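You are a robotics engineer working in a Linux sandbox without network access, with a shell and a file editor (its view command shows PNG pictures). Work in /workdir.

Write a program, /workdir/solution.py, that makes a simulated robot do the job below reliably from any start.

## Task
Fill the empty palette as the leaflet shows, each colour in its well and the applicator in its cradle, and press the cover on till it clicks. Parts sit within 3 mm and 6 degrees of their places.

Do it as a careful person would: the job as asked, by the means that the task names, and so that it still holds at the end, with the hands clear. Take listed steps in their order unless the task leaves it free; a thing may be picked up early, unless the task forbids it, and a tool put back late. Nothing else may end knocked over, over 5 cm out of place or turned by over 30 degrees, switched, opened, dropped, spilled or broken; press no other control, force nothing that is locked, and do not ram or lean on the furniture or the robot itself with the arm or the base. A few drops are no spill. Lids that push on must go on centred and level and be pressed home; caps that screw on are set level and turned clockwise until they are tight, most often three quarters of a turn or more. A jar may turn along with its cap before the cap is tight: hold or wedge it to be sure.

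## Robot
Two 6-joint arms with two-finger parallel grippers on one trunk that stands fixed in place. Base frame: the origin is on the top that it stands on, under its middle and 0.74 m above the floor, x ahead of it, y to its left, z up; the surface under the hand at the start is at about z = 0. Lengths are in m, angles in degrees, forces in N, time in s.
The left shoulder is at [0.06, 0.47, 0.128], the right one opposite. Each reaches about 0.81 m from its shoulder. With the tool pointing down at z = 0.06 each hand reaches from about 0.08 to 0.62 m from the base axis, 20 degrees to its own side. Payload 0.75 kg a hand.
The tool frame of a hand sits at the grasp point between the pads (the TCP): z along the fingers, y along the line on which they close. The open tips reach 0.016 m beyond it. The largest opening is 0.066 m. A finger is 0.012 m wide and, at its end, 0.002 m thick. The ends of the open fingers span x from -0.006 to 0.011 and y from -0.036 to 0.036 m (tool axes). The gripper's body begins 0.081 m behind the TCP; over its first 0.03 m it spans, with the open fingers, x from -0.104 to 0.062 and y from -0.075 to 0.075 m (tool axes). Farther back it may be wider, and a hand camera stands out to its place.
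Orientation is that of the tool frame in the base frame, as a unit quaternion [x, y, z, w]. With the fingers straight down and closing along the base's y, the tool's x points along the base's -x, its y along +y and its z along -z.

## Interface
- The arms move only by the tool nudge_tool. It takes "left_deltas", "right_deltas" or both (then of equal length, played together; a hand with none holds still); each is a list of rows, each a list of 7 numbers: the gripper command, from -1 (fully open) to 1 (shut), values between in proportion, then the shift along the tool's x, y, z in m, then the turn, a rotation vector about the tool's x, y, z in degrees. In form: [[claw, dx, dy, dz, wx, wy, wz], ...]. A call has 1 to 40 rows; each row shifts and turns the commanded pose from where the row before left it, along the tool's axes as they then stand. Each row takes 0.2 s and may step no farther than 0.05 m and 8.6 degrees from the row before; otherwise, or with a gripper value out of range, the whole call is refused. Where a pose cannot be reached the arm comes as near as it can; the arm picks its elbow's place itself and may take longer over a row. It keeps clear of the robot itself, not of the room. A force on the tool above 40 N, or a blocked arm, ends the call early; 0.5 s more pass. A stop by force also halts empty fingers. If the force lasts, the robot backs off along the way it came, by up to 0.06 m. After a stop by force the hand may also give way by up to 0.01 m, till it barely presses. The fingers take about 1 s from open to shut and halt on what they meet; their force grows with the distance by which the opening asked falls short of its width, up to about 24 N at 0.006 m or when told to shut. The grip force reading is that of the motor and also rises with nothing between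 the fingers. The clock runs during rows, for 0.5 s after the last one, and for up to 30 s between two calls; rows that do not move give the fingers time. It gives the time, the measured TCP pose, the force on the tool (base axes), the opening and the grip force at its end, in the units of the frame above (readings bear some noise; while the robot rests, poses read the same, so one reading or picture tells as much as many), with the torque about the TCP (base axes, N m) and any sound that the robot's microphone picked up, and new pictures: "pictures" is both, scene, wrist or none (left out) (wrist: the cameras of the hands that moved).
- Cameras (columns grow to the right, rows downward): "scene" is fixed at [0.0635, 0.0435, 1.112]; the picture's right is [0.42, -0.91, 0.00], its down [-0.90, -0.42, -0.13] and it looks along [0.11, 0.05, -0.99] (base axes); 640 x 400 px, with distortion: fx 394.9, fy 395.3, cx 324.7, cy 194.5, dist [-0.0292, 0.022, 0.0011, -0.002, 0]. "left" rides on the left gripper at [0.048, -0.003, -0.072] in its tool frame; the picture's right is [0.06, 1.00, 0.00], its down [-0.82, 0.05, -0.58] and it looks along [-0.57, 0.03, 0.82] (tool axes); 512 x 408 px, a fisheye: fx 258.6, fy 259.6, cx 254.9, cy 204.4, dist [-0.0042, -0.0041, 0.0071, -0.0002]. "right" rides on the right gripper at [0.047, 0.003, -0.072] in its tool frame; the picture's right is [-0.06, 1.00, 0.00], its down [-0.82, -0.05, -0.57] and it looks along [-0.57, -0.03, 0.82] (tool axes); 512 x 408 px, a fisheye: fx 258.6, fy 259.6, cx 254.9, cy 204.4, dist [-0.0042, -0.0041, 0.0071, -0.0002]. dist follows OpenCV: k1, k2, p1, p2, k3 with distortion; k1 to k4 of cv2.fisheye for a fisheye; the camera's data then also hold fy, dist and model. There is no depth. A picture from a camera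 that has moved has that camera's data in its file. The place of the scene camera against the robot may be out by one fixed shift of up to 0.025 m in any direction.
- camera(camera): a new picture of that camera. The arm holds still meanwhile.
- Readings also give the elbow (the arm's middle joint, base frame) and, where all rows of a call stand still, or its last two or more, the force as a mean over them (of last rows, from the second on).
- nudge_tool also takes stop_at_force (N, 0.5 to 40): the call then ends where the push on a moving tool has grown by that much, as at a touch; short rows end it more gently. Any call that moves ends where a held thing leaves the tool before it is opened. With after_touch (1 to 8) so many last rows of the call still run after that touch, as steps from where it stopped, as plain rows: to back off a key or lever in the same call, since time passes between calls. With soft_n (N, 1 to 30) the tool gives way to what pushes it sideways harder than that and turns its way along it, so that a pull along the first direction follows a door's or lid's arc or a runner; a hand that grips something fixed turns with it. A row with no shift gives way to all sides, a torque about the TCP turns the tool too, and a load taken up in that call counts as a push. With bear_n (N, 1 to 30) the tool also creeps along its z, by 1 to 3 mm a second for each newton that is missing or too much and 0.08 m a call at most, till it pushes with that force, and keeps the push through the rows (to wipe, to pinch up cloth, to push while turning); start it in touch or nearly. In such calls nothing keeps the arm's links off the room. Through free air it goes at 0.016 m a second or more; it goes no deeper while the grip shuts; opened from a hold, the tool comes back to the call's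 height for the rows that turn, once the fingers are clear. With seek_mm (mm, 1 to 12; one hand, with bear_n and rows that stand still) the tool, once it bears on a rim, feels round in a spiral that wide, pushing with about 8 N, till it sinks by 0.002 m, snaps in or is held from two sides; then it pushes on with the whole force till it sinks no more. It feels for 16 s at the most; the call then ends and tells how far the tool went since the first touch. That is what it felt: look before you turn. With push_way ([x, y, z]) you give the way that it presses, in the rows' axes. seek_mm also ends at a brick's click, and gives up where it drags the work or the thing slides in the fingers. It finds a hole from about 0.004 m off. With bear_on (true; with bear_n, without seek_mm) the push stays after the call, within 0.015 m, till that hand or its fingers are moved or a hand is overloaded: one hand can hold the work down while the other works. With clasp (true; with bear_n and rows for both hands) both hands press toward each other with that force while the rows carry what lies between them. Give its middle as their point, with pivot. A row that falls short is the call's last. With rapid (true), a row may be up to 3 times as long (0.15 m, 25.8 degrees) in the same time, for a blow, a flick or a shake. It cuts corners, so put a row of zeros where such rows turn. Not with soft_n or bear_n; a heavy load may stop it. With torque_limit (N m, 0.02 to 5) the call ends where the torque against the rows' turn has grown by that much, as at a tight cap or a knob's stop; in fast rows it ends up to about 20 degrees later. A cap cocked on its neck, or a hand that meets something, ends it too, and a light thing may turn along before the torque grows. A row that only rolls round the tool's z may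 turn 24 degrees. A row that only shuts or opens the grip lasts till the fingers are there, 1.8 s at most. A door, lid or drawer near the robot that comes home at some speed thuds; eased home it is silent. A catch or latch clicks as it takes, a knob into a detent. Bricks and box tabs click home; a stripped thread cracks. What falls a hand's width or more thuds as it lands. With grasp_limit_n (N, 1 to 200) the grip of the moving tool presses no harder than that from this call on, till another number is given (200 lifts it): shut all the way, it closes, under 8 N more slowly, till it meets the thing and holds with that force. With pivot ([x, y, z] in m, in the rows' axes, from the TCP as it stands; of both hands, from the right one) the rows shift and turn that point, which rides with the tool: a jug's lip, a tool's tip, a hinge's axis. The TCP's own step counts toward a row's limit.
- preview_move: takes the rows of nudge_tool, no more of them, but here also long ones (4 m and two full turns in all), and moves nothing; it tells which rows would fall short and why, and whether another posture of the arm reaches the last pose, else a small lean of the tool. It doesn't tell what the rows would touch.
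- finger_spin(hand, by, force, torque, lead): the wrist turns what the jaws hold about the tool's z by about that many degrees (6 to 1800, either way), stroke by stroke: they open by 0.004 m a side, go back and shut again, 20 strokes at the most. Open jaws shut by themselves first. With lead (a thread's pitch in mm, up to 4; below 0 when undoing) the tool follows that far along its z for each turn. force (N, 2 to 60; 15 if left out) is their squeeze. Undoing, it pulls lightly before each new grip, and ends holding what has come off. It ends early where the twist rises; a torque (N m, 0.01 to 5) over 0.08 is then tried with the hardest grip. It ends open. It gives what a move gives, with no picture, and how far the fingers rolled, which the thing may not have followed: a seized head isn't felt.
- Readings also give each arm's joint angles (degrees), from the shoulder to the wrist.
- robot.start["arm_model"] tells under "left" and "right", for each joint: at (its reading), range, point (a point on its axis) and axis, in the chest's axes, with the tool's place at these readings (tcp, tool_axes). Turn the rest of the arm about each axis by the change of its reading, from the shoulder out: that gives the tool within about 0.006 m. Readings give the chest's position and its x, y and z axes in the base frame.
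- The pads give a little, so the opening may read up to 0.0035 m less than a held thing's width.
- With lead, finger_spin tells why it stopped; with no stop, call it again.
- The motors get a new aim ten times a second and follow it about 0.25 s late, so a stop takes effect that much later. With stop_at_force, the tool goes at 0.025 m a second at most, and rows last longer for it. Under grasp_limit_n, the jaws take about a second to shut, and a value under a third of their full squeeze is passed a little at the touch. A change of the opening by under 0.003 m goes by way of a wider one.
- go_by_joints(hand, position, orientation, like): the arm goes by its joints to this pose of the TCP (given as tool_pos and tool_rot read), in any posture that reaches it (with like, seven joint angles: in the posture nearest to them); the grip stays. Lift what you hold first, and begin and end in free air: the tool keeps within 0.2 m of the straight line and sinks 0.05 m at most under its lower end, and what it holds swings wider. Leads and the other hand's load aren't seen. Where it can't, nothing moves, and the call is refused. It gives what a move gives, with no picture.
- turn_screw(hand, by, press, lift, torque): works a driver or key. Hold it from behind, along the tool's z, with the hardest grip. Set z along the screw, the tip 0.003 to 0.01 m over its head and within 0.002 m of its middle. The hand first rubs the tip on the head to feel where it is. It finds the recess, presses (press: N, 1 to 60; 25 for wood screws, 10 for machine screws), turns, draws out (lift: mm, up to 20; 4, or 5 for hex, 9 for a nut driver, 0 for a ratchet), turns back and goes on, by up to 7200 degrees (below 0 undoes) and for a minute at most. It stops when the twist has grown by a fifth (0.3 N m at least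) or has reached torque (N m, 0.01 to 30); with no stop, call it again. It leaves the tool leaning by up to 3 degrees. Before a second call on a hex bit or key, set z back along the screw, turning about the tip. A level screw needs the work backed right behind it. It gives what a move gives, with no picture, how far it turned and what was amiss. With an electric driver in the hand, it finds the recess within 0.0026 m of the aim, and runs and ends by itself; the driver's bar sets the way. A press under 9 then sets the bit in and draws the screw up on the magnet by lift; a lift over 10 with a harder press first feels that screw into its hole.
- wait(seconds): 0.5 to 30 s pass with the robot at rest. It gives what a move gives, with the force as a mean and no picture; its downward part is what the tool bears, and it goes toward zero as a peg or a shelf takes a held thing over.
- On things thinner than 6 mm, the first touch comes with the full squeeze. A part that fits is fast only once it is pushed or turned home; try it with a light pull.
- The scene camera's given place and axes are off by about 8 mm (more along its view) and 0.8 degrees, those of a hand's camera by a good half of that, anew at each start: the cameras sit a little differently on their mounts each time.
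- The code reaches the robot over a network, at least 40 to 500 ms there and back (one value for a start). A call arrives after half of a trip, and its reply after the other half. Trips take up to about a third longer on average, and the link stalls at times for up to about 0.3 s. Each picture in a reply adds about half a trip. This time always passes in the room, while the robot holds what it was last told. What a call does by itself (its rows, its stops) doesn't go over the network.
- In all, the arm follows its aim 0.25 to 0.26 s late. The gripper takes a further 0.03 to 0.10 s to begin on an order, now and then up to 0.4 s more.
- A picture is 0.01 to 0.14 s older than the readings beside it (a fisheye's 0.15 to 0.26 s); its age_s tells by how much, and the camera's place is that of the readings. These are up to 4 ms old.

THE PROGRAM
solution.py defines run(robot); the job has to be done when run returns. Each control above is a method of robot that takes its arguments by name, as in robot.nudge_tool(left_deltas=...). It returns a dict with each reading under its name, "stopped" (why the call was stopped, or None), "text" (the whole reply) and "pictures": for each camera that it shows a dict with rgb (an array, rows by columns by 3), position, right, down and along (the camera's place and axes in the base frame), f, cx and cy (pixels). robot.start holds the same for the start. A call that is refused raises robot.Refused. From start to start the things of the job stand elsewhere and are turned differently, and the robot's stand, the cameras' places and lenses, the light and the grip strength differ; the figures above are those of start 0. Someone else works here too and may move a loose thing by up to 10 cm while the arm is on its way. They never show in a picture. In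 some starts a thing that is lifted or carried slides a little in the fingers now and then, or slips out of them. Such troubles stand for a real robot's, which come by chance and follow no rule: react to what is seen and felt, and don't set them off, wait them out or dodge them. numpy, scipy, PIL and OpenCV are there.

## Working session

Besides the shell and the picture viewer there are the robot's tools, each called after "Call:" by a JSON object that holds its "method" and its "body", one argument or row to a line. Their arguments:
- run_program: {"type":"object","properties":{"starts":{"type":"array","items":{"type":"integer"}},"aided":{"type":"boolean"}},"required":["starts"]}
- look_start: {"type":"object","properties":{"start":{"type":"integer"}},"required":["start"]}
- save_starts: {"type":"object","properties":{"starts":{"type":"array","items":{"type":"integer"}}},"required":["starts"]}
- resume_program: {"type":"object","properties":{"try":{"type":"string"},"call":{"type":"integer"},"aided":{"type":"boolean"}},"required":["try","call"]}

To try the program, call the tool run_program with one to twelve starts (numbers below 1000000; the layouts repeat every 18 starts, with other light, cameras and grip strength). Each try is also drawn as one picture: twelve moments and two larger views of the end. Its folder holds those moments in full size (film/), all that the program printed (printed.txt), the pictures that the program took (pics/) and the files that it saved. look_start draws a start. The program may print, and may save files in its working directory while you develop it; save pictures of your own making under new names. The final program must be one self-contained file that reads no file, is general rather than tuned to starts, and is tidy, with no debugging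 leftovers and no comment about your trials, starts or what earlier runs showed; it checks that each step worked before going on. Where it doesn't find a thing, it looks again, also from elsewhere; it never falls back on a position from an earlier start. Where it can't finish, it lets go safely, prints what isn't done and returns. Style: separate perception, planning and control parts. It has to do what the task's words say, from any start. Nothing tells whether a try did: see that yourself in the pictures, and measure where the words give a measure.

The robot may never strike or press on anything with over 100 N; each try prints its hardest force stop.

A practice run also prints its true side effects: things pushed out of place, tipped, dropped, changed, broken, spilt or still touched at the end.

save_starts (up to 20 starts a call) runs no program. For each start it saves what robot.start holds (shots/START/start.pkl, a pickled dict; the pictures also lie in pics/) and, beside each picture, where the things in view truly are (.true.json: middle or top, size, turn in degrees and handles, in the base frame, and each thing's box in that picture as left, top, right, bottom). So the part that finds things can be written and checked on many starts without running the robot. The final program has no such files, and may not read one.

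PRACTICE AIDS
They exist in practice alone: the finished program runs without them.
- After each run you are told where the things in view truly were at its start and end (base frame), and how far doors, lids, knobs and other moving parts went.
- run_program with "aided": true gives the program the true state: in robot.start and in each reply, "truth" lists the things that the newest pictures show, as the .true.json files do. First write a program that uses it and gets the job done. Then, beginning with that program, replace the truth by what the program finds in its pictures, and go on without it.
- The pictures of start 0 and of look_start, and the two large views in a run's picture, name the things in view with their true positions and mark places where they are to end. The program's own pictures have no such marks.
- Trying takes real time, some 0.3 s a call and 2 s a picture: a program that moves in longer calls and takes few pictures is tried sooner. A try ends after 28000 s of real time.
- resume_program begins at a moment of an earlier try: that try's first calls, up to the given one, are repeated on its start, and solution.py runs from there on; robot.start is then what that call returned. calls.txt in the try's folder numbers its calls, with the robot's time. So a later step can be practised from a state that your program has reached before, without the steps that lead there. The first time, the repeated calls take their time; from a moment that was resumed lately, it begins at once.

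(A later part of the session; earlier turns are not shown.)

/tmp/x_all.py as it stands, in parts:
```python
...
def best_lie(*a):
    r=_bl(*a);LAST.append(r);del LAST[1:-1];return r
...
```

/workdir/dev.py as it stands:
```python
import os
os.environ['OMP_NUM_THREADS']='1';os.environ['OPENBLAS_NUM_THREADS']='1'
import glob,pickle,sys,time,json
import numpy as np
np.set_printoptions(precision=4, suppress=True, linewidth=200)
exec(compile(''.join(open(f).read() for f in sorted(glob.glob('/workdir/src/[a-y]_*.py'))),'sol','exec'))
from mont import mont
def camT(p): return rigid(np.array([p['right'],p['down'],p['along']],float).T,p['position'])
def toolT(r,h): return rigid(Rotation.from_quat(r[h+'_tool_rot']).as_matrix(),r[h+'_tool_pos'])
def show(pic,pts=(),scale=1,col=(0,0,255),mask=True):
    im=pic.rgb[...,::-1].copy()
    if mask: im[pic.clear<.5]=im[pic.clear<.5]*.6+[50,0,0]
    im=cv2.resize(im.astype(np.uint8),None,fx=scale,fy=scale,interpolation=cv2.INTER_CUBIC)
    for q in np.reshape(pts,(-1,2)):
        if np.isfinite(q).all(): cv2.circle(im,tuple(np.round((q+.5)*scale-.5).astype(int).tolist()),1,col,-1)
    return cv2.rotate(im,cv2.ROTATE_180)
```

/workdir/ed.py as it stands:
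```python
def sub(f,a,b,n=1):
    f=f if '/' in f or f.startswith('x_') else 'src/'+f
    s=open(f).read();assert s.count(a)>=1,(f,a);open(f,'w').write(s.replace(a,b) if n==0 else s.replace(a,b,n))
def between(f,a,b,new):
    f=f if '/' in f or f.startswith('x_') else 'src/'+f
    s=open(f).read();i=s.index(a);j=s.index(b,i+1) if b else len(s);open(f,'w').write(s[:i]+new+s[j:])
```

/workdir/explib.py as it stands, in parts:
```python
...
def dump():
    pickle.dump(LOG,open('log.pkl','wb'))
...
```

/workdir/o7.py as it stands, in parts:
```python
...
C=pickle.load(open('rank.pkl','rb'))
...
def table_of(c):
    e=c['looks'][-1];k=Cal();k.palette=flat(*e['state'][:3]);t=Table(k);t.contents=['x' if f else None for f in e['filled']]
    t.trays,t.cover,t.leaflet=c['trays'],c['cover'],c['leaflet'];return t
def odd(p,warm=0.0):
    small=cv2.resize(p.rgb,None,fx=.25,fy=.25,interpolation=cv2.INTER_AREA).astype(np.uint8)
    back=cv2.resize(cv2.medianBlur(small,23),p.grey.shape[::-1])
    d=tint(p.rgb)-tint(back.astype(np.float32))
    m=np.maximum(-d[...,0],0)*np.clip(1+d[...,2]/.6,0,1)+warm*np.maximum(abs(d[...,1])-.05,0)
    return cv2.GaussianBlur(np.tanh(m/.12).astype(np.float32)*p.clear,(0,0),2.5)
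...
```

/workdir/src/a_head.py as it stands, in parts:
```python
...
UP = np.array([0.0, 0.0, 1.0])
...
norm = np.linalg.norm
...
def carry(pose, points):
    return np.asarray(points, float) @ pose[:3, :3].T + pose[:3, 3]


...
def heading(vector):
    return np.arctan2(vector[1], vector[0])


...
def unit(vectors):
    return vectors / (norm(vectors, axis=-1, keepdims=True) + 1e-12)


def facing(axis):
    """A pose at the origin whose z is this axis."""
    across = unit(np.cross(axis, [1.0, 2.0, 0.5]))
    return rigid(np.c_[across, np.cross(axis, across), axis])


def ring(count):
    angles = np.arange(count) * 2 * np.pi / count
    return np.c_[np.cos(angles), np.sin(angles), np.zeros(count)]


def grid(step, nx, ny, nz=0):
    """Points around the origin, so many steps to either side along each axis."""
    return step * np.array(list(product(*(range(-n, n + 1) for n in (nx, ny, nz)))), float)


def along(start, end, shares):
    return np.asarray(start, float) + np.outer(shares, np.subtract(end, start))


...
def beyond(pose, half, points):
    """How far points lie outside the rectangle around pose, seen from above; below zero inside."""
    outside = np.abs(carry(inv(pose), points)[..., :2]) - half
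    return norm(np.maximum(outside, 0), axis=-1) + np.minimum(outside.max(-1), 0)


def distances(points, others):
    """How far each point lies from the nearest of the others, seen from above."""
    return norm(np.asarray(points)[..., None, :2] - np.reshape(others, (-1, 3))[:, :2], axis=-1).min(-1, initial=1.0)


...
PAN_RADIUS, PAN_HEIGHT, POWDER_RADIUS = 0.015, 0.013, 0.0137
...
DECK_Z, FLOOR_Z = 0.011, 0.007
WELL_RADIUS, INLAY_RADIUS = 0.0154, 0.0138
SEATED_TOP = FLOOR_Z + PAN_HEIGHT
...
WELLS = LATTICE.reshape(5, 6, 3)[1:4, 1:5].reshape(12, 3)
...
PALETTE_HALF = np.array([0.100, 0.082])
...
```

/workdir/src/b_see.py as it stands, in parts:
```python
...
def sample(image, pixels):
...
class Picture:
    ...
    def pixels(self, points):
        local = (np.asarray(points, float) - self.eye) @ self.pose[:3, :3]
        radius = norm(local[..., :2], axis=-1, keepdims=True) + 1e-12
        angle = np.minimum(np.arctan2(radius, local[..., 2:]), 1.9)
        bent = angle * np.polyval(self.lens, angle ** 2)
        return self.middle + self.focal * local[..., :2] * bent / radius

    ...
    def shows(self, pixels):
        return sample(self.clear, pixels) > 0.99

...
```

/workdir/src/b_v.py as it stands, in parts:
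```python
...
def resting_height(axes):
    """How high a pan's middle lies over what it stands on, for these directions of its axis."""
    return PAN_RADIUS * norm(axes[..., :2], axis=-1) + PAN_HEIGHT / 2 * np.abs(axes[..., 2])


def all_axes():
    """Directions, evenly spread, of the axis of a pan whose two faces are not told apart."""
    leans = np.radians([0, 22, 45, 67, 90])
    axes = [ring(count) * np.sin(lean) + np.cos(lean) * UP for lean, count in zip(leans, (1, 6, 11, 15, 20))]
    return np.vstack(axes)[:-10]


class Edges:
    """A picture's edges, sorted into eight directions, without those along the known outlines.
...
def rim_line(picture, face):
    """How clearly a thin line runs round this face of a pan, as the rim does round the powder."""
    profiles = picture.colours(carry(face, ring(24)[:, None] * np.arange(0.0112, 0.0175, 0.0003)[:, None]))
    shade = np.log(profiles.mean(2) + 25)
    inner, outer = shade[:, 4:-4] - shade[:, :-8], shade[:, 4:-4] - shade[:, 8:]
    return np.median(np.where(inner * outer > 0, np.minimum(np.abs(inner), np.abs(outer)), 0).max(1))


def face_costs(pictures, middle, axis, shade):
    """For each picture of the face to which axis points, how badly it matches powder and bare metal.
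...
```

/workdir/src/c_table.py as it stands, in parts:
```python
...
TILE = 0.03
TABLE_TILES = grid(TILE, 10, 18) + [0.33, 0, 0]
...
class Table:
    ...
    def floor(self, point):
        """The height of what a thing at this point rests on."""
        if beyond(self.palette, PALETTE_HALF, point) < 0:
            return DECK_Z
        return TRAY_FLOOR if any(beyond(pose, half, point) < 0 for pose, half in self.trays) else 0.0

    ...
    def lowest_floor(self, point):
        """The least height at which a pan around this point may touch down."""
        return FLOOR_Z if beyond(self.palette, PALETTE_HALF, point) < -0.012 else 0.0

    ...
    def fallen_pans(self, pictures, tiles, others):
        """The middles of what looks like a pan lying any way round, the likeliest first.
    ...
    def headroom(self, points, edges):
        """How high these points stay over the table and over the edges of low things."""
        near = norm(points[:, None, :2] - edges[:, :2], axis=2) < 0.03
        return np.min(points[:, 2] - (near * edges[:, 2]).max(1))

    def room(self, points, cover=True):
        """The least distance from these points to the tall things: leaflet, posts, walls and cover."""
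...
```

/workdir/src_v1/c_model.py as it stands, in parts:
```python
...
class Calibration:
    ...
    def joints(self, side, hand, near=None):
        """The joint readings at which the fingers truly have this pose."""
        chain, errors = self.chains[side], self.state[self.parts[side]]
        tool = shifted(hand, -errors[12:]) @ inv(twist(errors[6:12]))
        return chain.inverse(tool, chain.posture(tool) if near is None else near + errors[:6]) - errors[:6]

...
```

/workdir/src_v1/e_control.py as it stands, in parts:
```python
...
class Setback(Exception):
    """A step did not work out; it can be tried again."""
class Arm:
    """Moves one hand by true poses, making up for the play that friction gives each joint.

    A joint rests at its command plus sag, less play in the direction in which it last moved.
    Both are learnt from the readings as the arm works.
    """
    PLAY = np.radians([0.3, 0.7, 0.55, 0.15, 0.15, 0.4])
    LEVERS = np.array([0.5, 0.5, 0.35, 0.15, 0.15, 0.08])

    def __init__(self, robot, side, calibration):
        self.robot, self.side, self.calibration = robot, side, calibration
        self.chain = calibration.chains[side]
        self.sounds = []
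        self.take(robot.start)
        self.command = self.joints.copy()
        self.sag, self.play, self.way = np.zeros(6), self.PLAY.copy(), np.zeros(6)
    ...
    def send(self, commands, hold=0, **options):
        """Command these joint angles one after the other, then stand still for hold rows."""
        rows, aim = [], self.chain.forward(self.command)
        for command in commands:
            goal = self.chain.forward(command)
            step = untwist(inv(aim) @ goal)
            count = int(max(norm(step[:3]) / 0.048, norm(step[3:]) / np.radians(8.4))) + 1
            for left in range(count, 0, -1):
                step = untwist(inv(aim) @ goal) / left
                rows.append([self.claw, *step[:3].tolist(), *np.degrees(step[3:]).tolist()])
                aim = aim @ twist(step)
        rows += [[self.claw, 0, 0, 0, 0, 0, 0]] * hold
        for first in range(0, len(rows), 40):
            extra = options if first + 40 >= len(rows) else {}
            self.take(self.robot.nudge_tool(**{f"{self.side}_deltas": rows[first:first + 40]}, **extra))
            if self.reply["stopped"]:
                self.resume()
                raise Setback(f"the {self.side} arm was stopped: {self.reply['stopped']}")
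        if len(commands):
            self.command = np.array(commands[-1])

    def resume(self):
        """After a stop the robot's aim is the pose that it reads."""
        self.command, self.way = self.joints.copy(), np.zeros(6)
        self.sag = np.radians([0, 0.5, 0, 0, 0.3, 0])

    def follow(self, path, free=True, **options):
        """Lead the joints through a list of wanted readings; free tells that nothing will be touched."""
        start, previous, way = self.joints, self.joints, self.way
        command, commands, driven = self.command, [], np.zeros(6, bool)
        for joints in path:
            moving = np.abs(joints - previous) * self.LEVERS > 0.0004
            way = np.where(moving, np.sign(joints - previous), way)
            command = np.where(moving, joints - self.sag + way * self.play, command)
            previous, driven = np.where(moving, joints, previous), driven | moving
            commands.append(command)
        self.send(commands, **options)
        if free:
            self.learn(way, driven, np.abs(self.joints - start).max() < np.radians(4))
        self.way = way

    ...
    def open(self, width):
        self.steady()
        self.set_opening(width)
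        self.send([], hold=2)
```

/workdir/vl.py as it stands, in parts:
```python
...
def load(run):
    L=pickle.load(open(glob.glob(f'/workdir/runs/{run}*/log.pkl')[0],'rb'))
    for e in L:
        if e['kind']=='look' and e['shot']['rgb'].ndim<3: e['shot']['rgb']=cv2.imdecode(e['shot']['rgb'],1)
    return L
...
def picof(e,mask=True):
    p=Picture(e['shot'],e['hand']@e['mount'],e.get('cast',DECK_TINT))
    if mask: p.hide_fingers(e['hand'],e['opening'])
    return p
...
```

```bash
cd /workdir; ls runs/026_start12; grep -n -i "out of reach\|short" runs/026_start12/calls.txt | head -10; grep -l -i "out of reach" runs/*/calls.txt runs/*/printed.txt | head -30; cat x_log.py | head -80
```

```text
calls.txt
film
film.png
log.pkl
pics
printed.txt
solution.py

import pickle,sys,time,traceback
np.set_printoptions(precision=1, suppress=True, linewidth=220)
LOG=[];MM=np.array([1e3,1e3,1e3,57.3,57.3,57.3]);JOB=[];TRUE={};NOW=[0]
def note(**k): LOG.append(k)
def caller(n=3):
    f=sys._getframe(2);names=[]
    while f and len(names)<n:
        if f.f_code.co_name not in('view_from','<lambda>','<listcomp>','follow','persist','_w','w','do','run','send'): names.append(f.f_code.co_name)
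        f=f.f_back
    return '<'.join(names)
_send=Arm.send
def send(self,commands,hold=0,**o):
    try: _send(self,commands,hold,**o)
    finally:
        NOW[0]=self.reply['t']
        for t in self.reply.get('truth') or []: TRUE[t['name']]=t
        note(kind='send',tag=caller(),side=self.side,cmd=self.command.copy(),q=self.joints.copy(),sag=self.sag.copy(),play=self.play.copy(),opts=o,hand=self.hand,reply={k:v for k,v in self.reply.items() if k!='pictures'})
        h=[l for l in self.reply['text'].splitlines() if l.startswith('heard')]
        if h: print('   ',NOW[0],h)
Arm.send=send
_view=Arm.view
def view(self,path):
    v=_view(self,path);c=self.calibration;j=JOB[0]
    note(kind='look',n=sum(e['kind']=='look' for e in LOG),tag=caller(2),t=self.reply['t'],side=self.side,shot={**v.shot,'rgb':cv2.imencode('.png',v.shot['rgb'])[1]},hand=self.hand,mount=c.mounts[self.side],cast=c.casts[self.side],q=self.joints.copy(),opening=self.opening,truth=self.reply.get('truth'),state=c.state.copy(),filled=j.table.filled,in_hand=j.load and j.load.in_hand.copy())
    return v
Arm.view=view
def nlook(): return sum(e['kind']=='look' for e in LOG)-1
def wrapm(cls,name,after):
    f=getattr(cls,name)
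    def _w(self,*a,**k):
        r=f(self,*a,**k);after(self,r,*a,**k);return r
    setattr(cls,name,_w)
wrapm(Job,'__init__',lambda s,r,*a:JOB.append(s))
def _mv(s,m,part,src,held,side):
    print(f'\n[{NOW[0]:.0f}s #{nlook()}] {part.name} at',src[:3,3]*1e3,None if m is None else f'{m.grip.side} t{m.grip.tilt} d{m.grip.depth*1e3} turn{np.degrees(m.grip.turn):.0f} spin{np.degrees(m.spin):.0f} c{m.cost:.1f}'+('' if m.spot is None else f' spot{m.spot[:2,3]*1e3}'),'held' if held else '')
wrapm(Planner,'move',_mv)
for C in (PanPart,ApplicatorPart,CoverPart):
    wrapm(C,'refine',lambda s,r,p,pose,*a:r is None and print('    refine FAILED'))
    wrapm(C,'refine_held',lambda s,r,p,pose:print('    held FAILED') if r is None else print('    held',untwist(inv(JOB[0].arm.hand)@r)[:3]*1e3,'d',f'{norm(gap(r,pose)[:3])*1e3:.1f}',end=' '))
    if C is not CoverPart: wrapm(C,'see_seated',lambda s,r,p:print(f'    seated #{nlook()}',None if r is None else f'{untwist(r)*MM} {s.misfit(r):.2f}',truth_rel(s)))
def truth_rel(part):
    n={'the applicator':'double-ended applicator','the cover':'clear palette cover'}.get(part.name) or part.shade+' eyeshadow pan'
    if n not in TRUE or 'empty palette' not in TRUE: return ''
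    t,p=TRUE[n],TRUE['empty palette'];e=carry(inv(flat(*p['centre'][:2],np.radians(p['yaw']))),t['centre'])-part.place[:3,3]
    return f"TRUE {e[:2]*1e3} {t['foot_top_z']} tilt {t['tilt']}"
_tp=Job.see_palette
def tp(self,view,search=False):
    b=self.table.palette;r=_tp(self,view,search)
    if r is None:
        if not search: print(f'    #{nlook()} no palette')
    elif self.table.leaflet is not None:
        if norm(gap(r,b)[:3])>.0015: print('    pal',gap(r,b)*MM,'post',gap(self.table.palette,b)[[0,1,5]]*[1e3,1e3,57])
        if self.load and not search and tname(self.load.part) in TRUE:
            t,p=TRUE[tname(self.load.part)],TRUE['empty palette'];c=np.array([*t['centre'][:2],t['foot_top_z'][0]-self.load.part.foot])
            print(' true',carry(inv(self.arm.hand)@r@inv(flat(*p['centre'][:2],np.radians(p['yaw']))),c)*1e3,'tilt',t['tilt'])
    return r
Job.see_palette=tp
def tname(part): return {'the applicator':'double-ended applicator','the cover':'clear palette cover'}.get(part.name) or part.shade+' eyeshadow pan'
_tri=triangulate
def triangulate(e1,p1,e2,p2):
    r=_tri(e1,p1,e2,p2);sl=lambda e,p:norm((p-e)[:2])/(e-p)[2];print(f'    tri dz {(r-p2)[2]*1e3:.1f} slopes {sl(e1,p1):.2f} {sl(e2,p2):.2f}');return r
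_low=Arm.lower
def low(self,g):
    _low(self,g)
    if sys._getframe(1).f_code.co_name=='press_cover': print('    landed',gap(self.hand,g)*MM)
Arm.lower=low
wrapm(Arm,'push',lambda s,r,d:print('    push z',f'{s.hand[2,3]*1e3:.1f}',s.reply[s.side+'_wrist_force'],[ (t['centre'],t['tilt'],t['yaw']) for t in s.reply.get('truth') or [] if t['name'] in('clear palette cover','empty palette')]))
GOAL=[None]
wrapm(Arm,'go',lambda s,r,g,*a,**k:GOAL.__setitem__(0,g))
_close=Arm.close
def close(self,sq):
    e=gap(GOAL[0],self.hand);h=self.hand;_close(self,sq);print('    grasp err',e[:3]*1e3,'crept',gap(self.hand,h)[:3]*1e3,'opening',self.opening)
Arm.close=close
for nm in('press_in','press_cover'):
    def mk(f):
        def w(self,hand,*a):
            e=gap(self.arm.hand,hand)[:3]*1e3
            try: return f(self,hand,*a)
            finally: print('    hover',e,'pressed',gap(self.arm.hand,hand)*MM,self.arm.reply[self.arm.side+'_wrist_force'])
```

```bash
cd /workdir; cat > /tmp/q.py <<'E'
import pickle,glob,collections,re
import numpy as np
cnt=collections.Counter()
for f in sorted(glob.glob('runs/02[4-6]*/log.pkl')):
    L=pickle.load(open(f,'rb'))
    for e in L:
        if e['kind']=='send':
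            t=e['reply']['text']
            for l in t.splitlines():
                k=re.sub(r'[-\d.]+','#',l)[:110]
                cnt[k]+=1
            if 'reach' in t or 'short' in t:
                print(f,e['reply']['t'],e['tag'],e['reply']['stopped'],[l for l in t.splitlines() if 'reach' in l or 'short' in l])
for k,v in cnt.most_common(): print(v,k)
E
python /tmp/q.py | cut -c1-420 | head -70
```

```text
runs/026_start12/log.pkl 560.1 view<view<examine None ["left hand out of reach, approached as far as the arm can: row 12 (row 12: the arm would meet the robot's body; short by 0.018 m and 5.0 degrees)"]
runs/026_start12/log.pkl 652.7 view<view<find_palette None ['left hand out of reach, approached as far as the arm can: row 14 (row 14: the arm is stretched; short by 0.004 m and 2.0 degrees)']
runs/026_start12/log.pkl 884.4 view<view<_tumble None ['left hand out of reach, approached as far as the arm can: row 17 (row 17: joint 6 at its end (1 is at the shoulder); short by 0.011 m and 4.0 degrees)']
runs/026_start12/log.pkl 885.5 steady<open<recover None ['left hand out of reach, approached as far as the arm can: row 1 (row 1: joint 6 at its end (1 is at the shoulder); short by 0.009 m and 4.0 degrees)']
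runs/026_start12/log.pkl 895.6 view<view<examine None ['left hand out of reach, approached as far as the arm can: row 1 (row 1: joint 5 at its end (1 is at the shoulder); short by 0.005 m and 1.0 degrees)']
runs/026_start12/log.pkl 896.8 view<view<examine None ['left hand out of reach, approached as far as the arm can: row 1 (row 1: joint 5 at its end (1 is at the shoulder); short by 0.031 m and 7.0 degrees)']
runs/026_start12/log.pkl 898.7 view<view<examine None ['left hand out of reach, approached as far as the arm can: row 5 (row 5: joint 5 at its end (1 is at the shoulder); short by 0.008 m and 3.0 degrees)']
runs/026_start12/log.pkl 900.6 view<view<find_stray None ['left hand out of reach, approached as far as the arm can: row 1 (row 1: joint 5 at its end (1 is at the shoulder); short by 0.034 m and 4.0 degrees)']
runs/026_start12/log.pkl 901.8 view<view<find_stray None ['left hand out of reach, approached as far as the arm can: row 1 (row 1: joint 5 at its end (1 is at the shoulder); short by 0.01 m and 6.0 degrees)']
runs/026_start12/log.pkl 903.0 view<view<find_stray None ['left hand out of reach, approached as far as the arm can: row 1 (row 1: joint 5 at its end (1 is at the shoulder); short by 0.015 m and 4.0 degrees)']
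runs/026_start12/log.pkl 907.1 view<view<examine None ['left hand out of reach, approached as far as the arm can: row 1 (row 1: joint 5 at its end (1 is at the shoulder); short by 0.024 m and 6.0 degrees)']
runs/026_start12/log.pkl 913.9 view<view<sight None ['left hand out of reach, approached as far as the arm can: row 1 (row 1: joint 5 at its end (1 is at the shoulder); short by 0.009 m and 0.0 degrees)']
runs/026_start12/log.pkl 915.7 view<view<sight None ['left hand out of reach, approached as far as the arm can: row 3 (row 3: joint 5 at its end (1 is at the shoulder); short by 0.006 m and 4.0 degrees)']
runs/026_start12/log.pkl 923.0 view<view<sight None ['left hand out of reach, approached as far as the arm can: row 1 (row 1: joint 5 at its end (1 is at the shoulder); short by 0.007 m and 2.0 degrees)']
runs/026_start12/log.pkl 924.3 view<view<examine None ['left hand out of reach, approached as far as the arm can: row 1 (row 1: joint 5 at its end (1 is at the shoulder); short by 0.028 m and 3.0 degrees)']
runs/026_start12/log.pkl 927.3 view<view<examine stopped in row 10 (left hand): the force on the tool passed its limit at 40 N (the readings are from after the stop); the commanded pose is now the measured one ['left hand out of reach, approached as far as the arm can: row 9 (row 9: joint 2 at its end (1 is at the shoulder); short by 0.021 m and 4.0 degrees)']
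runs/026_start12/log.pkl 936.5 rise<recover<_do None ['left hand out of reach, approached as far as the arm can: row 2 (row 2: joint 5 at its end (1 is at the shoulder); short by 0.012 m and 2.0 degrees)']
runs/026_start12/log.pkl 939.2 view<view<sight None ['left hand out of reach, approached as far as the arm can: row 3 (row 3: joint 5 at its end (1 is at the shoulder); short by 0.016 m and 2.0 degrees)']
runs/026_start12/log.pkl 941.9 view<view<sight None ['left hand out of reach, approached as far as the arm can: row 1 (row 1: joint 5 at its end (1 is at the shoulder); short by 0.017 m and 6.0 degrees)']
runs/026_start12/log.pkl 944.0 view<view<examine None ['left hand out of reach, approached as far as the arm can: row 4 (row 4: joint 5 at its end (1 is at the shoulder); short by 0.028 m and 5.0 degrees)']
runs/026_start12/log.pkl 950.0 view<view<examine None ['left hand out of reach, approached as far as the arm can: row 2 (row 2: joint 5 at its end (1 is at the shoulder); short by 0.005 m and 1.0 degrees)']
3267 t: #
3267 left_tool_pos: [#, #, #]
3267 left_tool_rot: [#, #, #, #]
3267 left_wrist_force: [#, #, #]
3267 left_ft_torque: [#, #, #]
3267 left_opening: #
3267 left_grasp_force: #
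3267 left_joint angles: [#, #, #, #, #, #, #]
3267 left_elbow: [#, #, #]
3267 right_tool_pos: [#, #, #]
3267 right_tool_rot: [#, #, #, #]
3267 right_wrist_force: [#, #, #]
3267 right_ft_torque: [#, #, #]
3267 right_opening: #
3267 right_grasp_force: #
3267 right_joint angles: [#, #, #, #, #, #, #]
3267 right_elbow: [#, #, #]
3267 chest position: [#, #, #]
3267 chest axes: [[#, #, #], [#, #, #], [#, #, #]]
2317 left_mean force: [#, #, #]
2317 right_mean force: [#, #, #]
1697 left joints allow a turn about the tool's z of: [#, #]
1570 right joints allow a turn about the tool's z of: [#, #]
124 stops so far: #, the hardest at # N
19 left hand out of reach, approached as far as the arm can: row # (row #: joint # at its end (# is at the should
4 stopped in row # (left hand): the force on the tool passed its limit at # N (the readings are from after the s
2 stopped in row # (left hand): the held thing left the tool; the commanded pose is now the measured one
1 heard: snap
1 left hand out of reach, approached as far as the arm can: row # (row #: the arm would meet the robot's body; s
1 left hand out of reach, approached as far as the arm can: row # (row #: the arm is stretched; short by # m and
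```

```bash
cd /workdir; cat vl.py o1.py | head -60; cat > /tmp/q.py <<'E'
from vl import *
L=load('026_start12')
for e in L:
    if e['kind']=='send' and 548<e['reply']['t']<566:
        r=e['reply'];print(r['t'],e['tag'],e['side'],np.degrees(e['cmd']).round(),np.degrees(e['q']).round(),r['left_tool_pos'],r['left_elbow'],r['right_tool_pos'],'yaw',np.degrees(heading(-e['hand'][:3,0])).round())
E
PYTHONPATH=. python /tmp/q.py
```

```text
from dev import *
def load(run):
    L=pickle.load(open(glob.glob(f'/workdir/runs/{run}*/log.pkl')[0],'rb'))
    for e in L:
        if e['kind']=='look' and e['shot']['rgb'].ndim<3: e['shot']['rgb']=cv2.imdecode(e['shot']['rgb'],1)
    return L
def looks(run): return [e for e in load(run) if e['kind']=='look']
def picof(e,mask=True):
    p=Picture(e['shot'],e['hand']@e['mount'],e.get('cast',DECK_TINT))
    if mask: p.hide_fingers(e['hand'],e['opening'])
    return p
if __name__=='__main__':
    L=looks(sys.argv[1]);ims=[]
    idx=eval(sys.argv[2]) if len(sys.argv)>2 else range(len(L))
    for i in idx:
        if i>=len(L):break
        e=L[i];im=show(picof(e),mask=False);cv2.putText(im,f"{i} {e['tag']}",(5,20),0,.6,(0,255,255),2);ims.append(im)
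    mont(ims,int(sys.argv[3]) if len(sys.argv)>3 else 4,float(sys.argv[4]) if len(sys.argv)>4 else 0.8,'v/a.png')
from vl import *
def recs(run):
    L=load(run);lk=[e for e in L if e['kind']=='look'];out=[]
    for e in L:
        if e['kind']=='rec':
            pics=[]
            for l,pose in zip(lk[e['n']-e['count']+1:e['n']+1],e['poses']):
                p=Picture(l['shot'],pose,l['cast']);p.hide_fingers(pose@inv(l['mount']),l['opening']);pics.append(p)
            e['pics']=pics;e['run']=run;out.append(e)
    return out
def crop(p,c,r=40,s=3):
    x,y=p.pixels(c);im=cv2.getRectSubPix(p.rgb[...,::-1].copy(),(2*r,2*r),(float(x),float(y)))
    return cv2.rotate(cv2.resize(im,None,fx=s,fy=s,interpolation=cv2.INTER_CUBIC).clip(0,255).astype(np.uint8),cv2.ROTATE_180)
if __name__=='__main__':
    ims=[]
    for run in sys.argv[1:]:
        for e in recs(run):
            sc,m,ax=e['fit']
            if norm(m-e['truth']['centre'])<.006:
                print(run,e['n'],e['shade'],e['truth']['tilt'],f'{sc:.2f}')
                for w in (1,-1): print('    ',w,np.round(face_looks(e['pics'],m,w*ax),2).tolist())
                for p in e['pics']:
                    im=crop(p,m);cv2.putText(im,f"{e['n']} {e['shade']} {e['truth']['tilt']}",(3,15),0,.5,(0,0,255),1);ims.append(im)
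    mont(ims,8,1,'v/a.png')Traceback (most recent call last):
  File "/tmp/q.py", line 1, in <module>
    from vl import *
  File "/workdir/vl.py", line 1, in <module>
    from dev import *
  File "/workdir/dev.py", line 6, in <module>
    exec(compile(''.join(open(f).read() for f in sorted(glob.glob('/workdir/src/[a-y]_*.py'))),'sol','exec'))
    ~~~~^^^^^^^^^^^^^^^^^^^^^^^^^^^^^^^^^^^^^^^^^^^^^^^^^^^^^^^^^^^^^^^^^^^^^^^^^^^^^^^^^^^^^^^^^^^^^^^^^^^^^
  File "sol", line 13, in <module>
    im=cv2.resize(im.astype(np.uint8),None,fx=scale,fy=scale,interpolation=cv2.INTER_CUBIC)
    ^^^^^^
ModuleNotFoundError: No module named 'cv2'
```

```bash
cd /workdir; cat > /tmp/e.py <<'E'
from ed import *
sub('e_control.py','''                self.resume()
                raise Setback(f"the {self.side} arm was stopped: {self.reply['stopped']}")
''','''                self.command, self.way, self.sag = self.joints.copy(), np.zeros(6), self.USUAL_SAG.copy()
                raise Setback(f"the {self.side} arm was stopped: {self.reply['stopped']}")
            if "out of reach" in self.reply["text"]:
                self.command, self.way = self.joints - self.sag, np.zeros(6)
                raise Setback(f"the {self.side} arm falls short of its aim")
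''')
between('e_control.py','    def resume(self):','    def follow(','')
sub('e_control.py','''        """Command these joint angles one after the other, then stand still for hold rows."""''','''        """Command these joint angles one after the other, then stand still for hold rows.

        A stop, or a row that falls short, leaves the robot's aim where the arm has got to.
        """''')
sub('e_control.py','''    LEVERS =''','''    USUAL_SAG = np.radians([0, 0.5, 0, 0, 0.3, 0])
    LEVERS =''')
E
python /tmp/e.py; grep -n "resume" src/*.py x_*.py
cat > o8.py <<'E'
from o7 import *
import time
def cands(c,use_close=True):
    t=table_of(c);P=[picof(e) for e in c['looks']+(c['close'] if use_close else [])]
    tiles=c['around']*[1,1,0]+grid(TILE,4,4) if c['mode']=='near' else TABLE_TILES
    wells = [carry(t.palette, well + radius * ring(24) + z * UP) for well, full in zip(WELLS, t.filled) for radius, z in ((WELL_RADIUS, DECK_Z), (POWDER_RADIUS, SEATED_TOP if full else FLOOR_Z))]
    edges, axes, found = [Edges(p, wells) for p in P], all_axes(), []
    for tile, z in product(tiles, np.arange(0.006, 0.031, 0.004)):
        middles = tile + grid(TILE / 9, 4, 4) + z * UP
        middles = middles[distances(middles, c['others']) > 0.018]
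        resting = np.abs(z - t.floor(tile) - resting_height(axes)) < 0.009
        if len(middles) and resting.any() and t.room([tile]) > -0.01 and tile[0]>0.02:
            found.append(best_lie(edges, middles, axes[resting], t.lowest_floor(tile)))
    out=[]
    for s,m,a in sorted(found,key=lambda l:-l[0]):
        if s>.04 and t.room([m*[1,1,0]])>.006 and distances(m,[o[1] for o in out])>.015: out.append((s,m,a))
    res=[]
    for s,m,a in out[:40]:
        s2,m2,a2=s,m,a
        for step, turn in ((0.0015, 0.15), (0.001, 0.07)):
            ax = unit(carry(facing(a2), grid(turn, 2, 2) + UP))
            s2, m2, a2 = best_lie(edges, m2 + grid(step, 2, 2, 2), ax, t.lowest_floor(m))
        f,b=(face_costs(P,m2,w*a2,c['shade']) for w in (1,-1));cs=np.vstack([f,b[:,::-1]])
        res.append(dict(s=s,s2=s2,m=m2,a=a2,cs=cs,true=distances(m,np.array(c['t']['centre']))<.014))
    return res
if __name__=='__main__':
    R=[]
    for c in C:
        t0=time.time();r=cands(c);R.append(r)
        k=[i for i,x in enumerate(r) if x['true']][:1]
        print(c['run'][-7:],c['n'],c['mode'],c['shade'],c['t']['tilt'],'rank',k,k and (f"{r[k[0]]['s']:.2f} {r[k[0]]['s2']:.2f}",len(r[k[0]]['cs']) and r[k[0]]['cs'].mean(0).round(1)),[f"{x['s']:.2f}/{x['s2']:.2f}/{x['cs'].mean(0).min() if len(x['cs']) else -1:.1f}" for x in r[:5]],f'{time.time()-t0:.0f}s',flush=True)
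    pickle.dump(R,open('rank2.pkl','wb'))
E
python o8.py
```

```text
< truncated: earlier output is in /tmp/bash_jobs.1000/1eef8ac15043/stdout >
/2.0', '0.13/0.16/2.6', '0.12/0.16/3.0', '0.11/0.12/2.4'] 10s
_start3 38 all grey 180 rank [3] ('0.14 0.20', array([3.8, 1.7])) ['0.17/0.22/-1.0', '0.16/0.16/-1.0', '0.15/0.15/-1.0', '0.14/0.20/1.7', '0.13/0.12/3.7'] 51s
_start3 91 near green 92 rank [9] ('0.05 0.14', array([20.5,  0.5])) ['0.15/0.21/-1.0', '0.14/0.16/1.4', '0.12/0.14/-1.0', '0.11/0.14/-1.0', '0.08/0.11/-1.0'] 8s
_start3 106 all green 92 rank [22] ('0.09 0.18', array([20.7,  1. ])) ['0.15/0.15/-1.0', '0.14/0.12/0.9', '0.13/0.16/-1.0', '0.13/0.19/-1.0', '0.12/0.12/0.7'] 62s
_start3 309 near yellow 30 rank [0] ('0.24 0.34', array([ 0.8, 31.4])) ['0.24/0.34/0.8', '0.13/0.24/-1.0', '0.11/0.13/-1.0', '0.11/0.16/0.7', '0.10/0.23/4.0'] 9s
_start3 335 near blue 92 rank [] [] ['0.20/0.25/-1.0', '0.19/0.19/-1.0', '0.19/0.18/-1.0', '0.19/0.25/-1.0', '0.17/0.21/-1.0'] 9s
_start3 350 all blue 92 rank [0] ('0.19 0.23', array([ 1.4, 19.3])) ['0.19/0.23/1.4', '0.15/0.13/0.8', '0.15/0.21/-1.0', '0.15/0.15/-1.0', '0.14/0.13/1.2'] 56s
_start8 23 near grey 36 rank [1] ('0.23 0.40', array([1.6, 3.5])) ['0.25/0.27/-1.0', '0.23/0.40/1.6', '0.22/0.28/-1.0', '0.22/0.26/2.2', '0.20/0.24/1.4'] 7s
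_start8 56 near orange 0 rank [8] ('0.11 0.18', array([ 2.1, 29.5])) ['0.19/0.27/-1.0', '0.17/0.16/1.0', '0.17/0.24/-1.0', '0.15/0.29/-1.0', '0.15/0.26/-1.0'] 9s
_start8 76 near cream 92 rank [12] ('0.08 0.19', array([5.3, 2.7])) ['0.21/0.23/-1.0', '0.16/0.15/1.8', '0.16/0.20/0.8', '0.15/0.19/-1.0', '0.14/0.15/-1.0'] 9s
_start8 102 near black 0 rank [0] ('0.36 0.36', array([1.3, 9. ])) ['0.36/0.36/1.3', '0.24/0.28/-1.0', '0.21/0.28/-1.0', '0.21/0.31/-1.0', '0.18/0.25/-1.0'] 11s
_start3 23 near grey 12 rank [0] ('0.17 0.24', array([1.1, 2.8])) ['0.17/0.24/1.1', '0.14/0.17/2.5', '0.14/0.16/6.0', '0.11/0.18/-1.0', '0.11/0.17/2.9'] 12s
_start3 47 near green 92 rank [] [] ['0.18/0.25/2.5', '0.17/0.29/-1.0', '0.16/0.22/3.0', '0.15/0.22/-1.0', '0.14/0.24/2.5'] 9s
_start3 62 all green 92 rank [] [] ['0.17/0.22/-1.0', '0.17/0.22/-1.0', '0.16/0.17/-1.0', '0.16/0.21/-1.0', '0.15/0.22/-1.0'] 64s
_start3 114 near green 92 rank [0] ('0.21 0.30', array([20.2,  0.9])) ['0.21/0.30/0.9', '0.08/0.13/3.4', '0.07/0.11/4.7', '0.07/0.12/1.0', '0.06/0.15/4.8'] 9s
_start3 131 near yellow 180 rank [] [] ['0.21/0.23/-1.0', '0.19/0.25/-1.0', '0.18/0.29/-1.0', '0.18/0.28/-1.0', '0.12/0.12/-1.0'] 9s
_start3 165 near blue 180 rank [2] ('0.26 0.42', array([19. ,  3.2])) ['0.28/0.28/-1.0', '0.27/0.28/-1.0', '0.26/0.42/3.2', '0.18/0.23/-1.0', '0.18/0.30/-1.0'] 9s
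_start3 203 near pink 158 rank [0] ('0.39 0.42', array([13. ,  1.8])) ['0.39/0.42/1.8', '0.19/0.27/-1.0', '0.19/0.23/-1.0', '0.19/0.25/-1.0', '0.18/0.24/-1.0'] 8s
start12 23 near black 92 rank [6] ('0.08 0.15', array([3.3, 8.9])) ['0.13/0.16/-1.0', '0.11/0.16/5.4', '0.10/0.19/2.4', '0.09/0.10/-1.0', '0.09/0.12/-1.0'] 9s
start12 38 all black 92 rank [6] ('0.14 0.16', array([ 6.1, 10.2])) ['0.17/0.17/1.4', '0.17/0.17/-1.0', '0.16/0.17/4.2', '0.15/0.15/1.3', '0.15/0.17/1.6'] 61s
start12 90 near black 92 rank [] [] ['0.06/0.11/1.9'] 6s
start16 23 near pink 0 rank [0] ('0.34 0.40', array([ 1.5, 19. ])) ['0.34/0.40/1.5', '0.08/0.09/-1.0', '0.08/0.16/26.2', '0.07/0.10/-1.0', '0.05/0.07/2.3'] 10s
start16 42 near teal 0 rank [0] ('0.32 0.34', array([ 1.7, 34.3])) ['0.32/0.34/1.7', '0.17/0.15/1.3', '0.15/0.18/1.1', '0.11/0.21/25.6', '0.10/0.12/-1.0'] 9s
start16 57 all teal 0 rank [0] ('0.29 0.31', array([ 1.2, 31.6])) ['0.29/0.31/1.2', '0.17/0.18/3.0', '0.15/0.16/0.6', '0.14/0.16/1.6', '0.14/0.19/2.3'] 64s
start16 89 near grey 0 rank [0] ('0.37 0.40', array([0.5, 3.1])) ['0.37/0.40/0.5', '0.21/0.26/-1.0', '0.16/0.25/-1.0', '0.15/0.23/-1.0', '0.15/0.24/-1.0'] 9s
start16 108 near black 92 rank [8] ('0.05 0.14', array([ 2.3, 10.2])) ['0.17/0.19/-1.0', '0.13/0.21/-1.0', '0.11/0.16/2.6', '0.09/0.13/1.9', '0.09/0.19/-1.0'] 8s
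start16 134 near purple 92 rank [7] ('0.09 0.25', array([ 2.6, 18.1])) ['0.14/0.17/0.3', '0.13/0.20/1.8', '0.12/0.20/-1.0', '0.11/0.14/2.8', '0.11/0.19/0.6'] 8s
Still running in the background as job /tmp/bash_jobs.1000/1eef8ac15043 (pid 4655).
```

```bash
cd /workdir; sleep 45; head -5 /tmp/bash_jobs.1000/1eef8ac15043/stdout | cut -c1-200; tail -2 /tmp/bash_jobs.1000/1eef8ac15043/stdout | cut -c1-200; ls -la rank2.pkl; cat > o9.py <<'E'
from o7 import *
R=pickle.load(open('rank2.pkl','rb'))
for c,r in zip(C,R):
    t=table_of(c);P=[picof(e) for e in c['looks']+c['close']]
    wells = [carry(t.palette, well + radius * ring(24) + z * UP) for well, full in zip(WELLS, t.filled) for radius, z in ((WELL_RADIUS, DECK_Z), (POWDER_RADIUS, SEATED_TOP if full else FLOOR_Z))]
    edges=[Edges(p,wells) for p in P];O=[odd(p,1.0) for p in P]
    for x in r:
        fl=t.lowest_floor(x['m'])
        for d in (8,14,22):
            x[f'n{d}']=best_lie(edges,x['m']+d*1e-3*ring(32),x['a'][None],fl)[0]
        w=np.array([p.shows(p.pixels(x['m']))*(0.2/norm(x['m']-p.eye))**2 for p in P]);w*=w>.2
        x['w']=w.sum();x['cool']=sum(k*sample(o,p.pixels(x['m'])) for k,o,p in zip(w,O,P))/(w.sum()+.7)
        x['pal']=beyond(t.palette,PALETTE_HALF,x['m'])
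    print(c['n'],end=' ',flush=True)
pickle.dump(R,open('rank3.pkl','wb'))
E
python o9.py
```

```text
_start3 23 near grey 180 rank [1] ('0.14 0.18', array([3.3, 2. ])) ['0.16/0.17/2.8', '0.14/0.18/2.0', '0.13/0.16/2.6', '0.12/0.16/3.0', '0.11/0.12/2.4'] 10s
_start3 38 all grey 180 rank [3] ('0.14 0.20', array([3.8, 1.7])) ['0.17/0.22/-1.0', '0.16/0.16/-1.0', '0.15/0.15/-1.0', '0.14/0.20/1.7', '0.13/0.12/3.7'] 51s
_start3 91 near green 92 rank [9] ('0.05 0.14', array([20.5,  0.5])) ['0.15/0.21/-1.0', '0.14/0.16/1.4', '0.12/0.14/-1.0', '0.11/0.14/-1.0', '0.08/0.11/-1.0'] 8s
_start3 106 all green 92 rank [22] ('0.09 0.18', array([20.7,  1. ])) ['0.15/0.15/-1.0', '0.14/0.12/0.9', '0.13/0.16/-1.0', '0.13/0.19/-1.0', '0.12/0.12/0.7'] 62s
_start3 309 near yellow 30 rank [0] ('0.24 0.34', array([ 0.8, 31.4])) ['0.24/0.34/0.8', '0.13/0.24/-1.0', '0.11/0.13/-1.0', '0.11/0.16/0.7', '0.10/0.23/4.0'] 9s
start16 149 all purple 92 rank [] [] ['0.13/0.11/-1.0', '0.12/0.12/-1.0', '0.12/0.18/-1.0', '0.12/0.17/1.2', '0.12/0.11/-1.0'] 62s
start16 209 near purple 92 rank [0] ('0.24 0.27', 0) ['0.24/0.27/-1.0', '0.13/0.17/-1.0', '0.12/0.15/2.6', '0.11/0.12/-1.0', '0.10/0.10/0.4'] 8s
-rw-r--r-- 1 agent agent 132064 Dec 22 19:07 rank2.pkl
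23 38 91 106 309 335 350 23 56 76 102 23 47 62 114 131 165 203 23 38 90 23 42 57 89 108 134 149 209 
```

```bash
cd /workdir; cat > o10.py <<'E'
from o7 import *
R=pickle.load(open('rank3.pkl','rb'))
def ev(f,name):
    ranks=[]
    for r in R:
        o=sorted(r,key=lambda x:-f(x));k=[i for i,x in enumerate(o) if x['true']][:1]
        ranks.append(k[0] if k else -1)
    print(f'{name:28s}',' '.join(f'{k:2d}' for k in ranks),f' mean log {np.mean([np.log1p(k) for k in ranks if k>=0]):.2f}')
ev(lambda x:x['s'],'s');ev(lambda x:x['s2'],'s2')
for d in (8,14,22):
    for k in (.7,1,1.5): ev(lambda x:x['s2']-k*x[f'n{d}'],f's2-{k}n{d}')
ev(lambda x:x['s2']-.08*(len(x['cs'])==0),'face')
for k in (.1,.2,.4): ev(lambda x:x['s2']+k*x['cool'],f'cool{k}')
for k in (.1,.2,.4): ev(lambda x:x['s2']-x['n14']+k*x['cool'],f'n14 cool{k}')
ev(lambda x:x['s2']-x['n14']-.05*(len(x['cs'])==0),'n14 face')
ev(lambda x:x['s2']-x['n14']-.05*(len(x['cs'])==0)+.1*x['cool'],'n14 face cool')
for c,r in zip(C,R):
    if not any(x['true'] for x in r): print(c['run'],c['n'],c['mode'],c['shade'],c['t']['centre'],c['t']['tilt'],'around',c['around']*1e3,len(r),'others',distances(np.array(c['t']['centre']),c['others']))
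E
python o10.py
```

```text
s                             1  3  9 22  0 -1  0  1  8 12  0  0 -1 -1  0 -1  2  0  6  6 -1  0  0  0  0  8  7 -1  0  mean log 0.97
s2                            1  2  4  1  0 -1  0  0  7  3  0  0 -1 -1  0 -1  0  0  7  7 -1  0  0  0  0  5  0 -1  0  mean log 0.59
s2-0.7n8                      0  0  0  0  0 -1  1  0  0  0  0  0 -1 -1  0 -1  0  0  0  0 -1  0  0  0  0  0  0 -1  0  mean log 0.03
s2-1n8                        0  0  0  0  0 -1  1  0  0  0  0  1 -1 -1  0 -1  0  0  0  0 -1  0  0  0  0  0  0 -1  0  mean log 0.06
s2-1.5n8                      0  0  0  0  0 -1  1  0  0  0  0  1 -1 -1  0 -1  0  0  0  0 -1  0  0  0  0  0  0 -1  0  mean log 0.06
s2-0.7n14                     0  0  0  0  0 -1  1  0  0  0  0  0 -1 -1  0 -1  0  0  0  0 -1  0  0  0  0  0  0 -1  0  mean log 0.03
s2-1n14                       0  0  0  0  0 -1  1  0  0  0  0  1 -1 -1  0 -1  0  0  0  0 -1  0  0  0  0  0  0 -1  0  mean log 0.06
s2-1.5n14                     0  0  0  0  0 -1  1  0  0  0  0  1 -1 -1  0 -1  0  0  0  0 -1  0  0  0  0  0  0 -1  0  mean log 0.06
s2-0.7n22                     0  0  0  0  0 -1  1  0  0  0  0  0 -1 -1  0 -1  0  0  0  0 -1  0  0  0  0  0  0 -1  0  mean log 0.03
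s2-1n22                       0  0  0  0  0 -1  1  0  0  0  0  0 -1 -1  0 -1  0  0  0  0 -1  0  0  0  0  0  0 -1  0  mean log 0.03
s2-1.5n22                     0  0  0  0  0 -1  1  0  0  0  0  1 -1 -1  0 -1  0  0  0  0 -1  0  0  0  0  0  0 -1  0  mean log 0.06
face                          0  0  1  0  0 -1  0  0  5  1  0  0 -1 -1  0 -1  0  0  3  5 -1  0  0  0  0  2  0 -1  0  mean log 0.32
cool0.1                       0  0  2  0  0 -1  0  0  6  1  0  0 -1 -1  0 -1  0  0  5  0 -1  0  0  0  0  3  0 -1  0  mean log 0.30
cool0.2                       0  0  1  0  0 -1  0  0  3  1  4  0 -1 -1  0 -1  0  0  4  0 -1  0  0  0  0  2  0 -1  0  mean log 0.31
cool0.4                       1  0  1  0  0 -1  0  0  0  2 10  0 -1 -1  0 -1  0  0  7  0 -1  0  0  0  0  2  0 -1  0  mean log 0.35
n14 cool0.1                   0  0  0  0  0 -1  1  0  0  0  0  0 -1 -1  0 -1  0  0  0  0 -1  0  0  0  0  0  0 -1  0  mean log 0.03
n14 cool0.2                   0  0  0  0  0 -1  1  0  0  0  0  0 -1 -1  0 -1  0  0  0  0 -1  0  0  0  0  0  0 -1  0  mean log 0.03
n14 cool0.4                   0  0  0  0  0 -1  1  0  0  0  0  0 -1 -1  0 -1  0  0  0  0 -1  0  0  0  0  0  0 -1  0  mean log 0.03
n14 face                      0  0  0  0  0 -1  1  0  0  0  0  1 -1 -1  0 -1  0  0  0  0 -1  0  0  0  0  0  0 -1  0  mean log 0.06
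n14 face cool                 0  0  0  0  0 -1  1  0  0  0  0  0 -1 -1  0 -1  0  0  0  0 -1  0  0  0  0  0  0 -1  0  mean log 0.03
025_start3 335 near blue [0.07, -0.043, 0.015] 92 around [ 259.5637 -115.8075   11.    ] 17 others 0.1649621286080794
026_start3 47 near green [0.526, -0.004, 0.015] 92 around [ 349.9161 -150.7117   22.    ] 21 others 0.16485171964969372
026_start3 62 all green [0.526, -0.004, 0.015] 92 around [413.2494 -47.3784  26.    ] 40 others 0.16485171964969372
026_start3 131 near yellow [0.346, -0.165, 0.014] 180 around [ 344.2995 -109.3279   22.    ] 17 others 0.06193207834884744
026_start12 90 near black [0.334, -0.029, 0.027] 92 around [ 67.6265 143.7311  11.    ] 1 others 0.12700564185263122
026_start16 149 all purple [0.344, 0.246, 0.019] 92 around [476.6662 248.2241  18.    ] 40 others 0.030873306178859736
```

```bash
cd /workdir; cat > /tmp/e.py <<'E'
from ed import *
between('b_v.py','def fit_lie(','def rim_line(','''def sharpen_lie(edges, middle, axis, floor):
    """Like best_lie, near a rough middle and axis."""
    for step, turn in ((0.0015, 0.15), (0.001, 0.07), (0.0005, 0.04)):
        axes = unit(carry(facing(axis), grid(turn, 2, 2) + UP))
        score, middle, axis = best_lie(edges, middle + grid(step, 2, 2, 2), axes, floor)
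    return score, middle, axis


def fit_lie(edges, around, floor):
    """Like best_lie, from close pictures of a pan that lies near around."""
    _, middle, axis = best_lie(edges, around + grid(0.002, 6, 6, 4), all_axes(), floor)
    return sharpen_lie(edges, middle, axis, floor)


def distinct_lie(edges, middle, axis, floor):
    """How much better a pan fits near middle than beside it, and where; straight edges fit all along."""
    score, middle, axis = sharpen_lie(edges, middle, axis, floor)
    beside, _, _ = best_lie(edges, middle + 0.012 * ring(32), axis[None], floor)
    return score - 0.7 * max(beside, 0), middle


''')
between('c_table.py','''        edges, axes, found = [Edges''','''    def headroom(''','''        edges, axes, found = [Edges(picture, wells) for picture in pictures], all_axes(), []
        for tile, z in product(tiles, np.arange(0.006, 0.031, 0.004)):
            middles, floor = tile + grid(TILE / 9, 4, 4) + z * UP, self.lowest_floor(tile)
            middles = middles[distances(middles, others) > 0.018]
            resting = np.abs(z - self.floor(tile) - resting_height(axes)) < 0.009
            if len(middles) and resting.any() and tile[0] > 0.02 and self.room([tile]) > -0.01:
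                score, middle, axis = best_lie(edges, middles, axes[resting], floor)
                if score > 0.04:
                    found.append(distinct_lie(edges, middle, axis, floor))
        return [middle for _, middle in sorted(found, key=lambda lie: -lie[0])
                if self.room([middle * [1, 1, 0]]) > 0.006 and distances(middle, others) > 0.015]

''')
E
python /tmp/e.py; cat > o11.py <<'E'
from o7 import *
import time
for c in C[int(sys.argv[1])::2]:
    t0=time.time();t=table_of(c);P=[picof(e) for e in c['looks']+c['close']]
    tiles=c['around']*[1,1,0]+grid(TILE,4,4) if c['mode']=='near' else TABLE_TILES
    pl=[]
    for p in t.fallen_pans(P,tiles,c['others']):
        if distances(p,pl)>.015: pl.append(p)
    k=[i for i,p in enumerate(pl) if distances(p,np.array(c['t']['centre']))<.014][:1]
    print(c['run'][-7:],c['n'],c['mode'],c['shade'],c['t']['tilt'],'rank',k,'of',len(pl),f'{time.time()-t0:.0f}s',flush=True)
E
(OMP_NUM_THREADS=1 python o11.py 0 > /tmp/a0 & OMP_NUM_THREADS=1 python o11.py 1 > /tmp/a1; wait); cat /tmp/a0 /tmp/a1; cat o3.py
```

```text
_start3 23 near grey 180 rank [0] of 18 13s
_start3 91 near green 92 rank [0] of 10 10s
_start3 309 near yellow 30 rank [0] of 16 11s
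_start3 350 all blue 92 rank [0] of 100 74s
_start8 56 near orange 0 rank [0] of 21 9s
_start8 102 near black 0 rank [0] of 17 8s
_start3 47 near green 92 rank [] of 21 7s
_start3 114 near green 92 rank [0] of 7 6s
_start3 165 near blue 180 rank [0] of 15 7s
start12 23 near black 92 rank [0] of 17 7s
start12 90 near black 92 rank [] of 1 6s
start16 42 near teal 0 rank [0] of 8 10s
start16 89 near grey 0 rank [0] of 22 8s
start16 134 near purple 92 rank [0] of 13 7s
start16 209 near purple 92 rank [0] of 7 6s
_start3 38 all grey 180 rank [0] of 103 83s
_start3 106 all green 92 rank [0] of 87 59s
_start3 335 near blue 92 rank [] of 20 7s
_start8 23 near grey 36 rank [0] of 19 8s
_start8 76 near cream 92 rank [0] of 19 12s
_start3 23 near grey 12 rank [0] of 22 12s
_start3 62 all green 92 rank [0] of 111 59s
_start3 131 near yellow 180 rank [] of 16 7s
_start3 203 near pink 158 rank [0] of 22 8s
start12 38 all black 92 rank [0] of 107 67s
start16 23 near pink 0 rank [0] of 6 10s
start16 57 all teal 0 rank [0] of 98 84s
start16 108 near black 92 rank [0] of 10 9s
start16 149 all purple 92 rank [5] of 98 88s
from o1 import *
class Cal: pass
def table_of(e):
    c=Cal();c.palette=flat(*e['state'][:3]);t=Table(c);t.contents=['x' if f else None for f in e['filled']];return t
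if __name__=='__main__':
  for run in sys.argv[1:]:
    for e in recs(run):
        t=table_of(e);a=e['around']
        sc,m,ax=fit_lie([Edges(p) for p in e['pics']],a,t.lowest_floor(a))
        f,b=(face_costs(e['pics'],m,w*ax,e['shade']) for w in (1,-1));c=np.vstack([f,b[:,::-1]]);T=norm(m-e['truth']['centre'])<.006
        if T or sc>.15: print(run[-7:],f"{e['n']:3d} {e['shade']:6s} {e['truth']['tilt']:3d}",f"{'T' if T else '-'} {sc:5.2f} z{m[2]*1e3:3.0f} ax{np.degrees(np.arccos(ax[2])):3.0f} n{len(c)} ",len(c) and c.mean(0).round(1))
```

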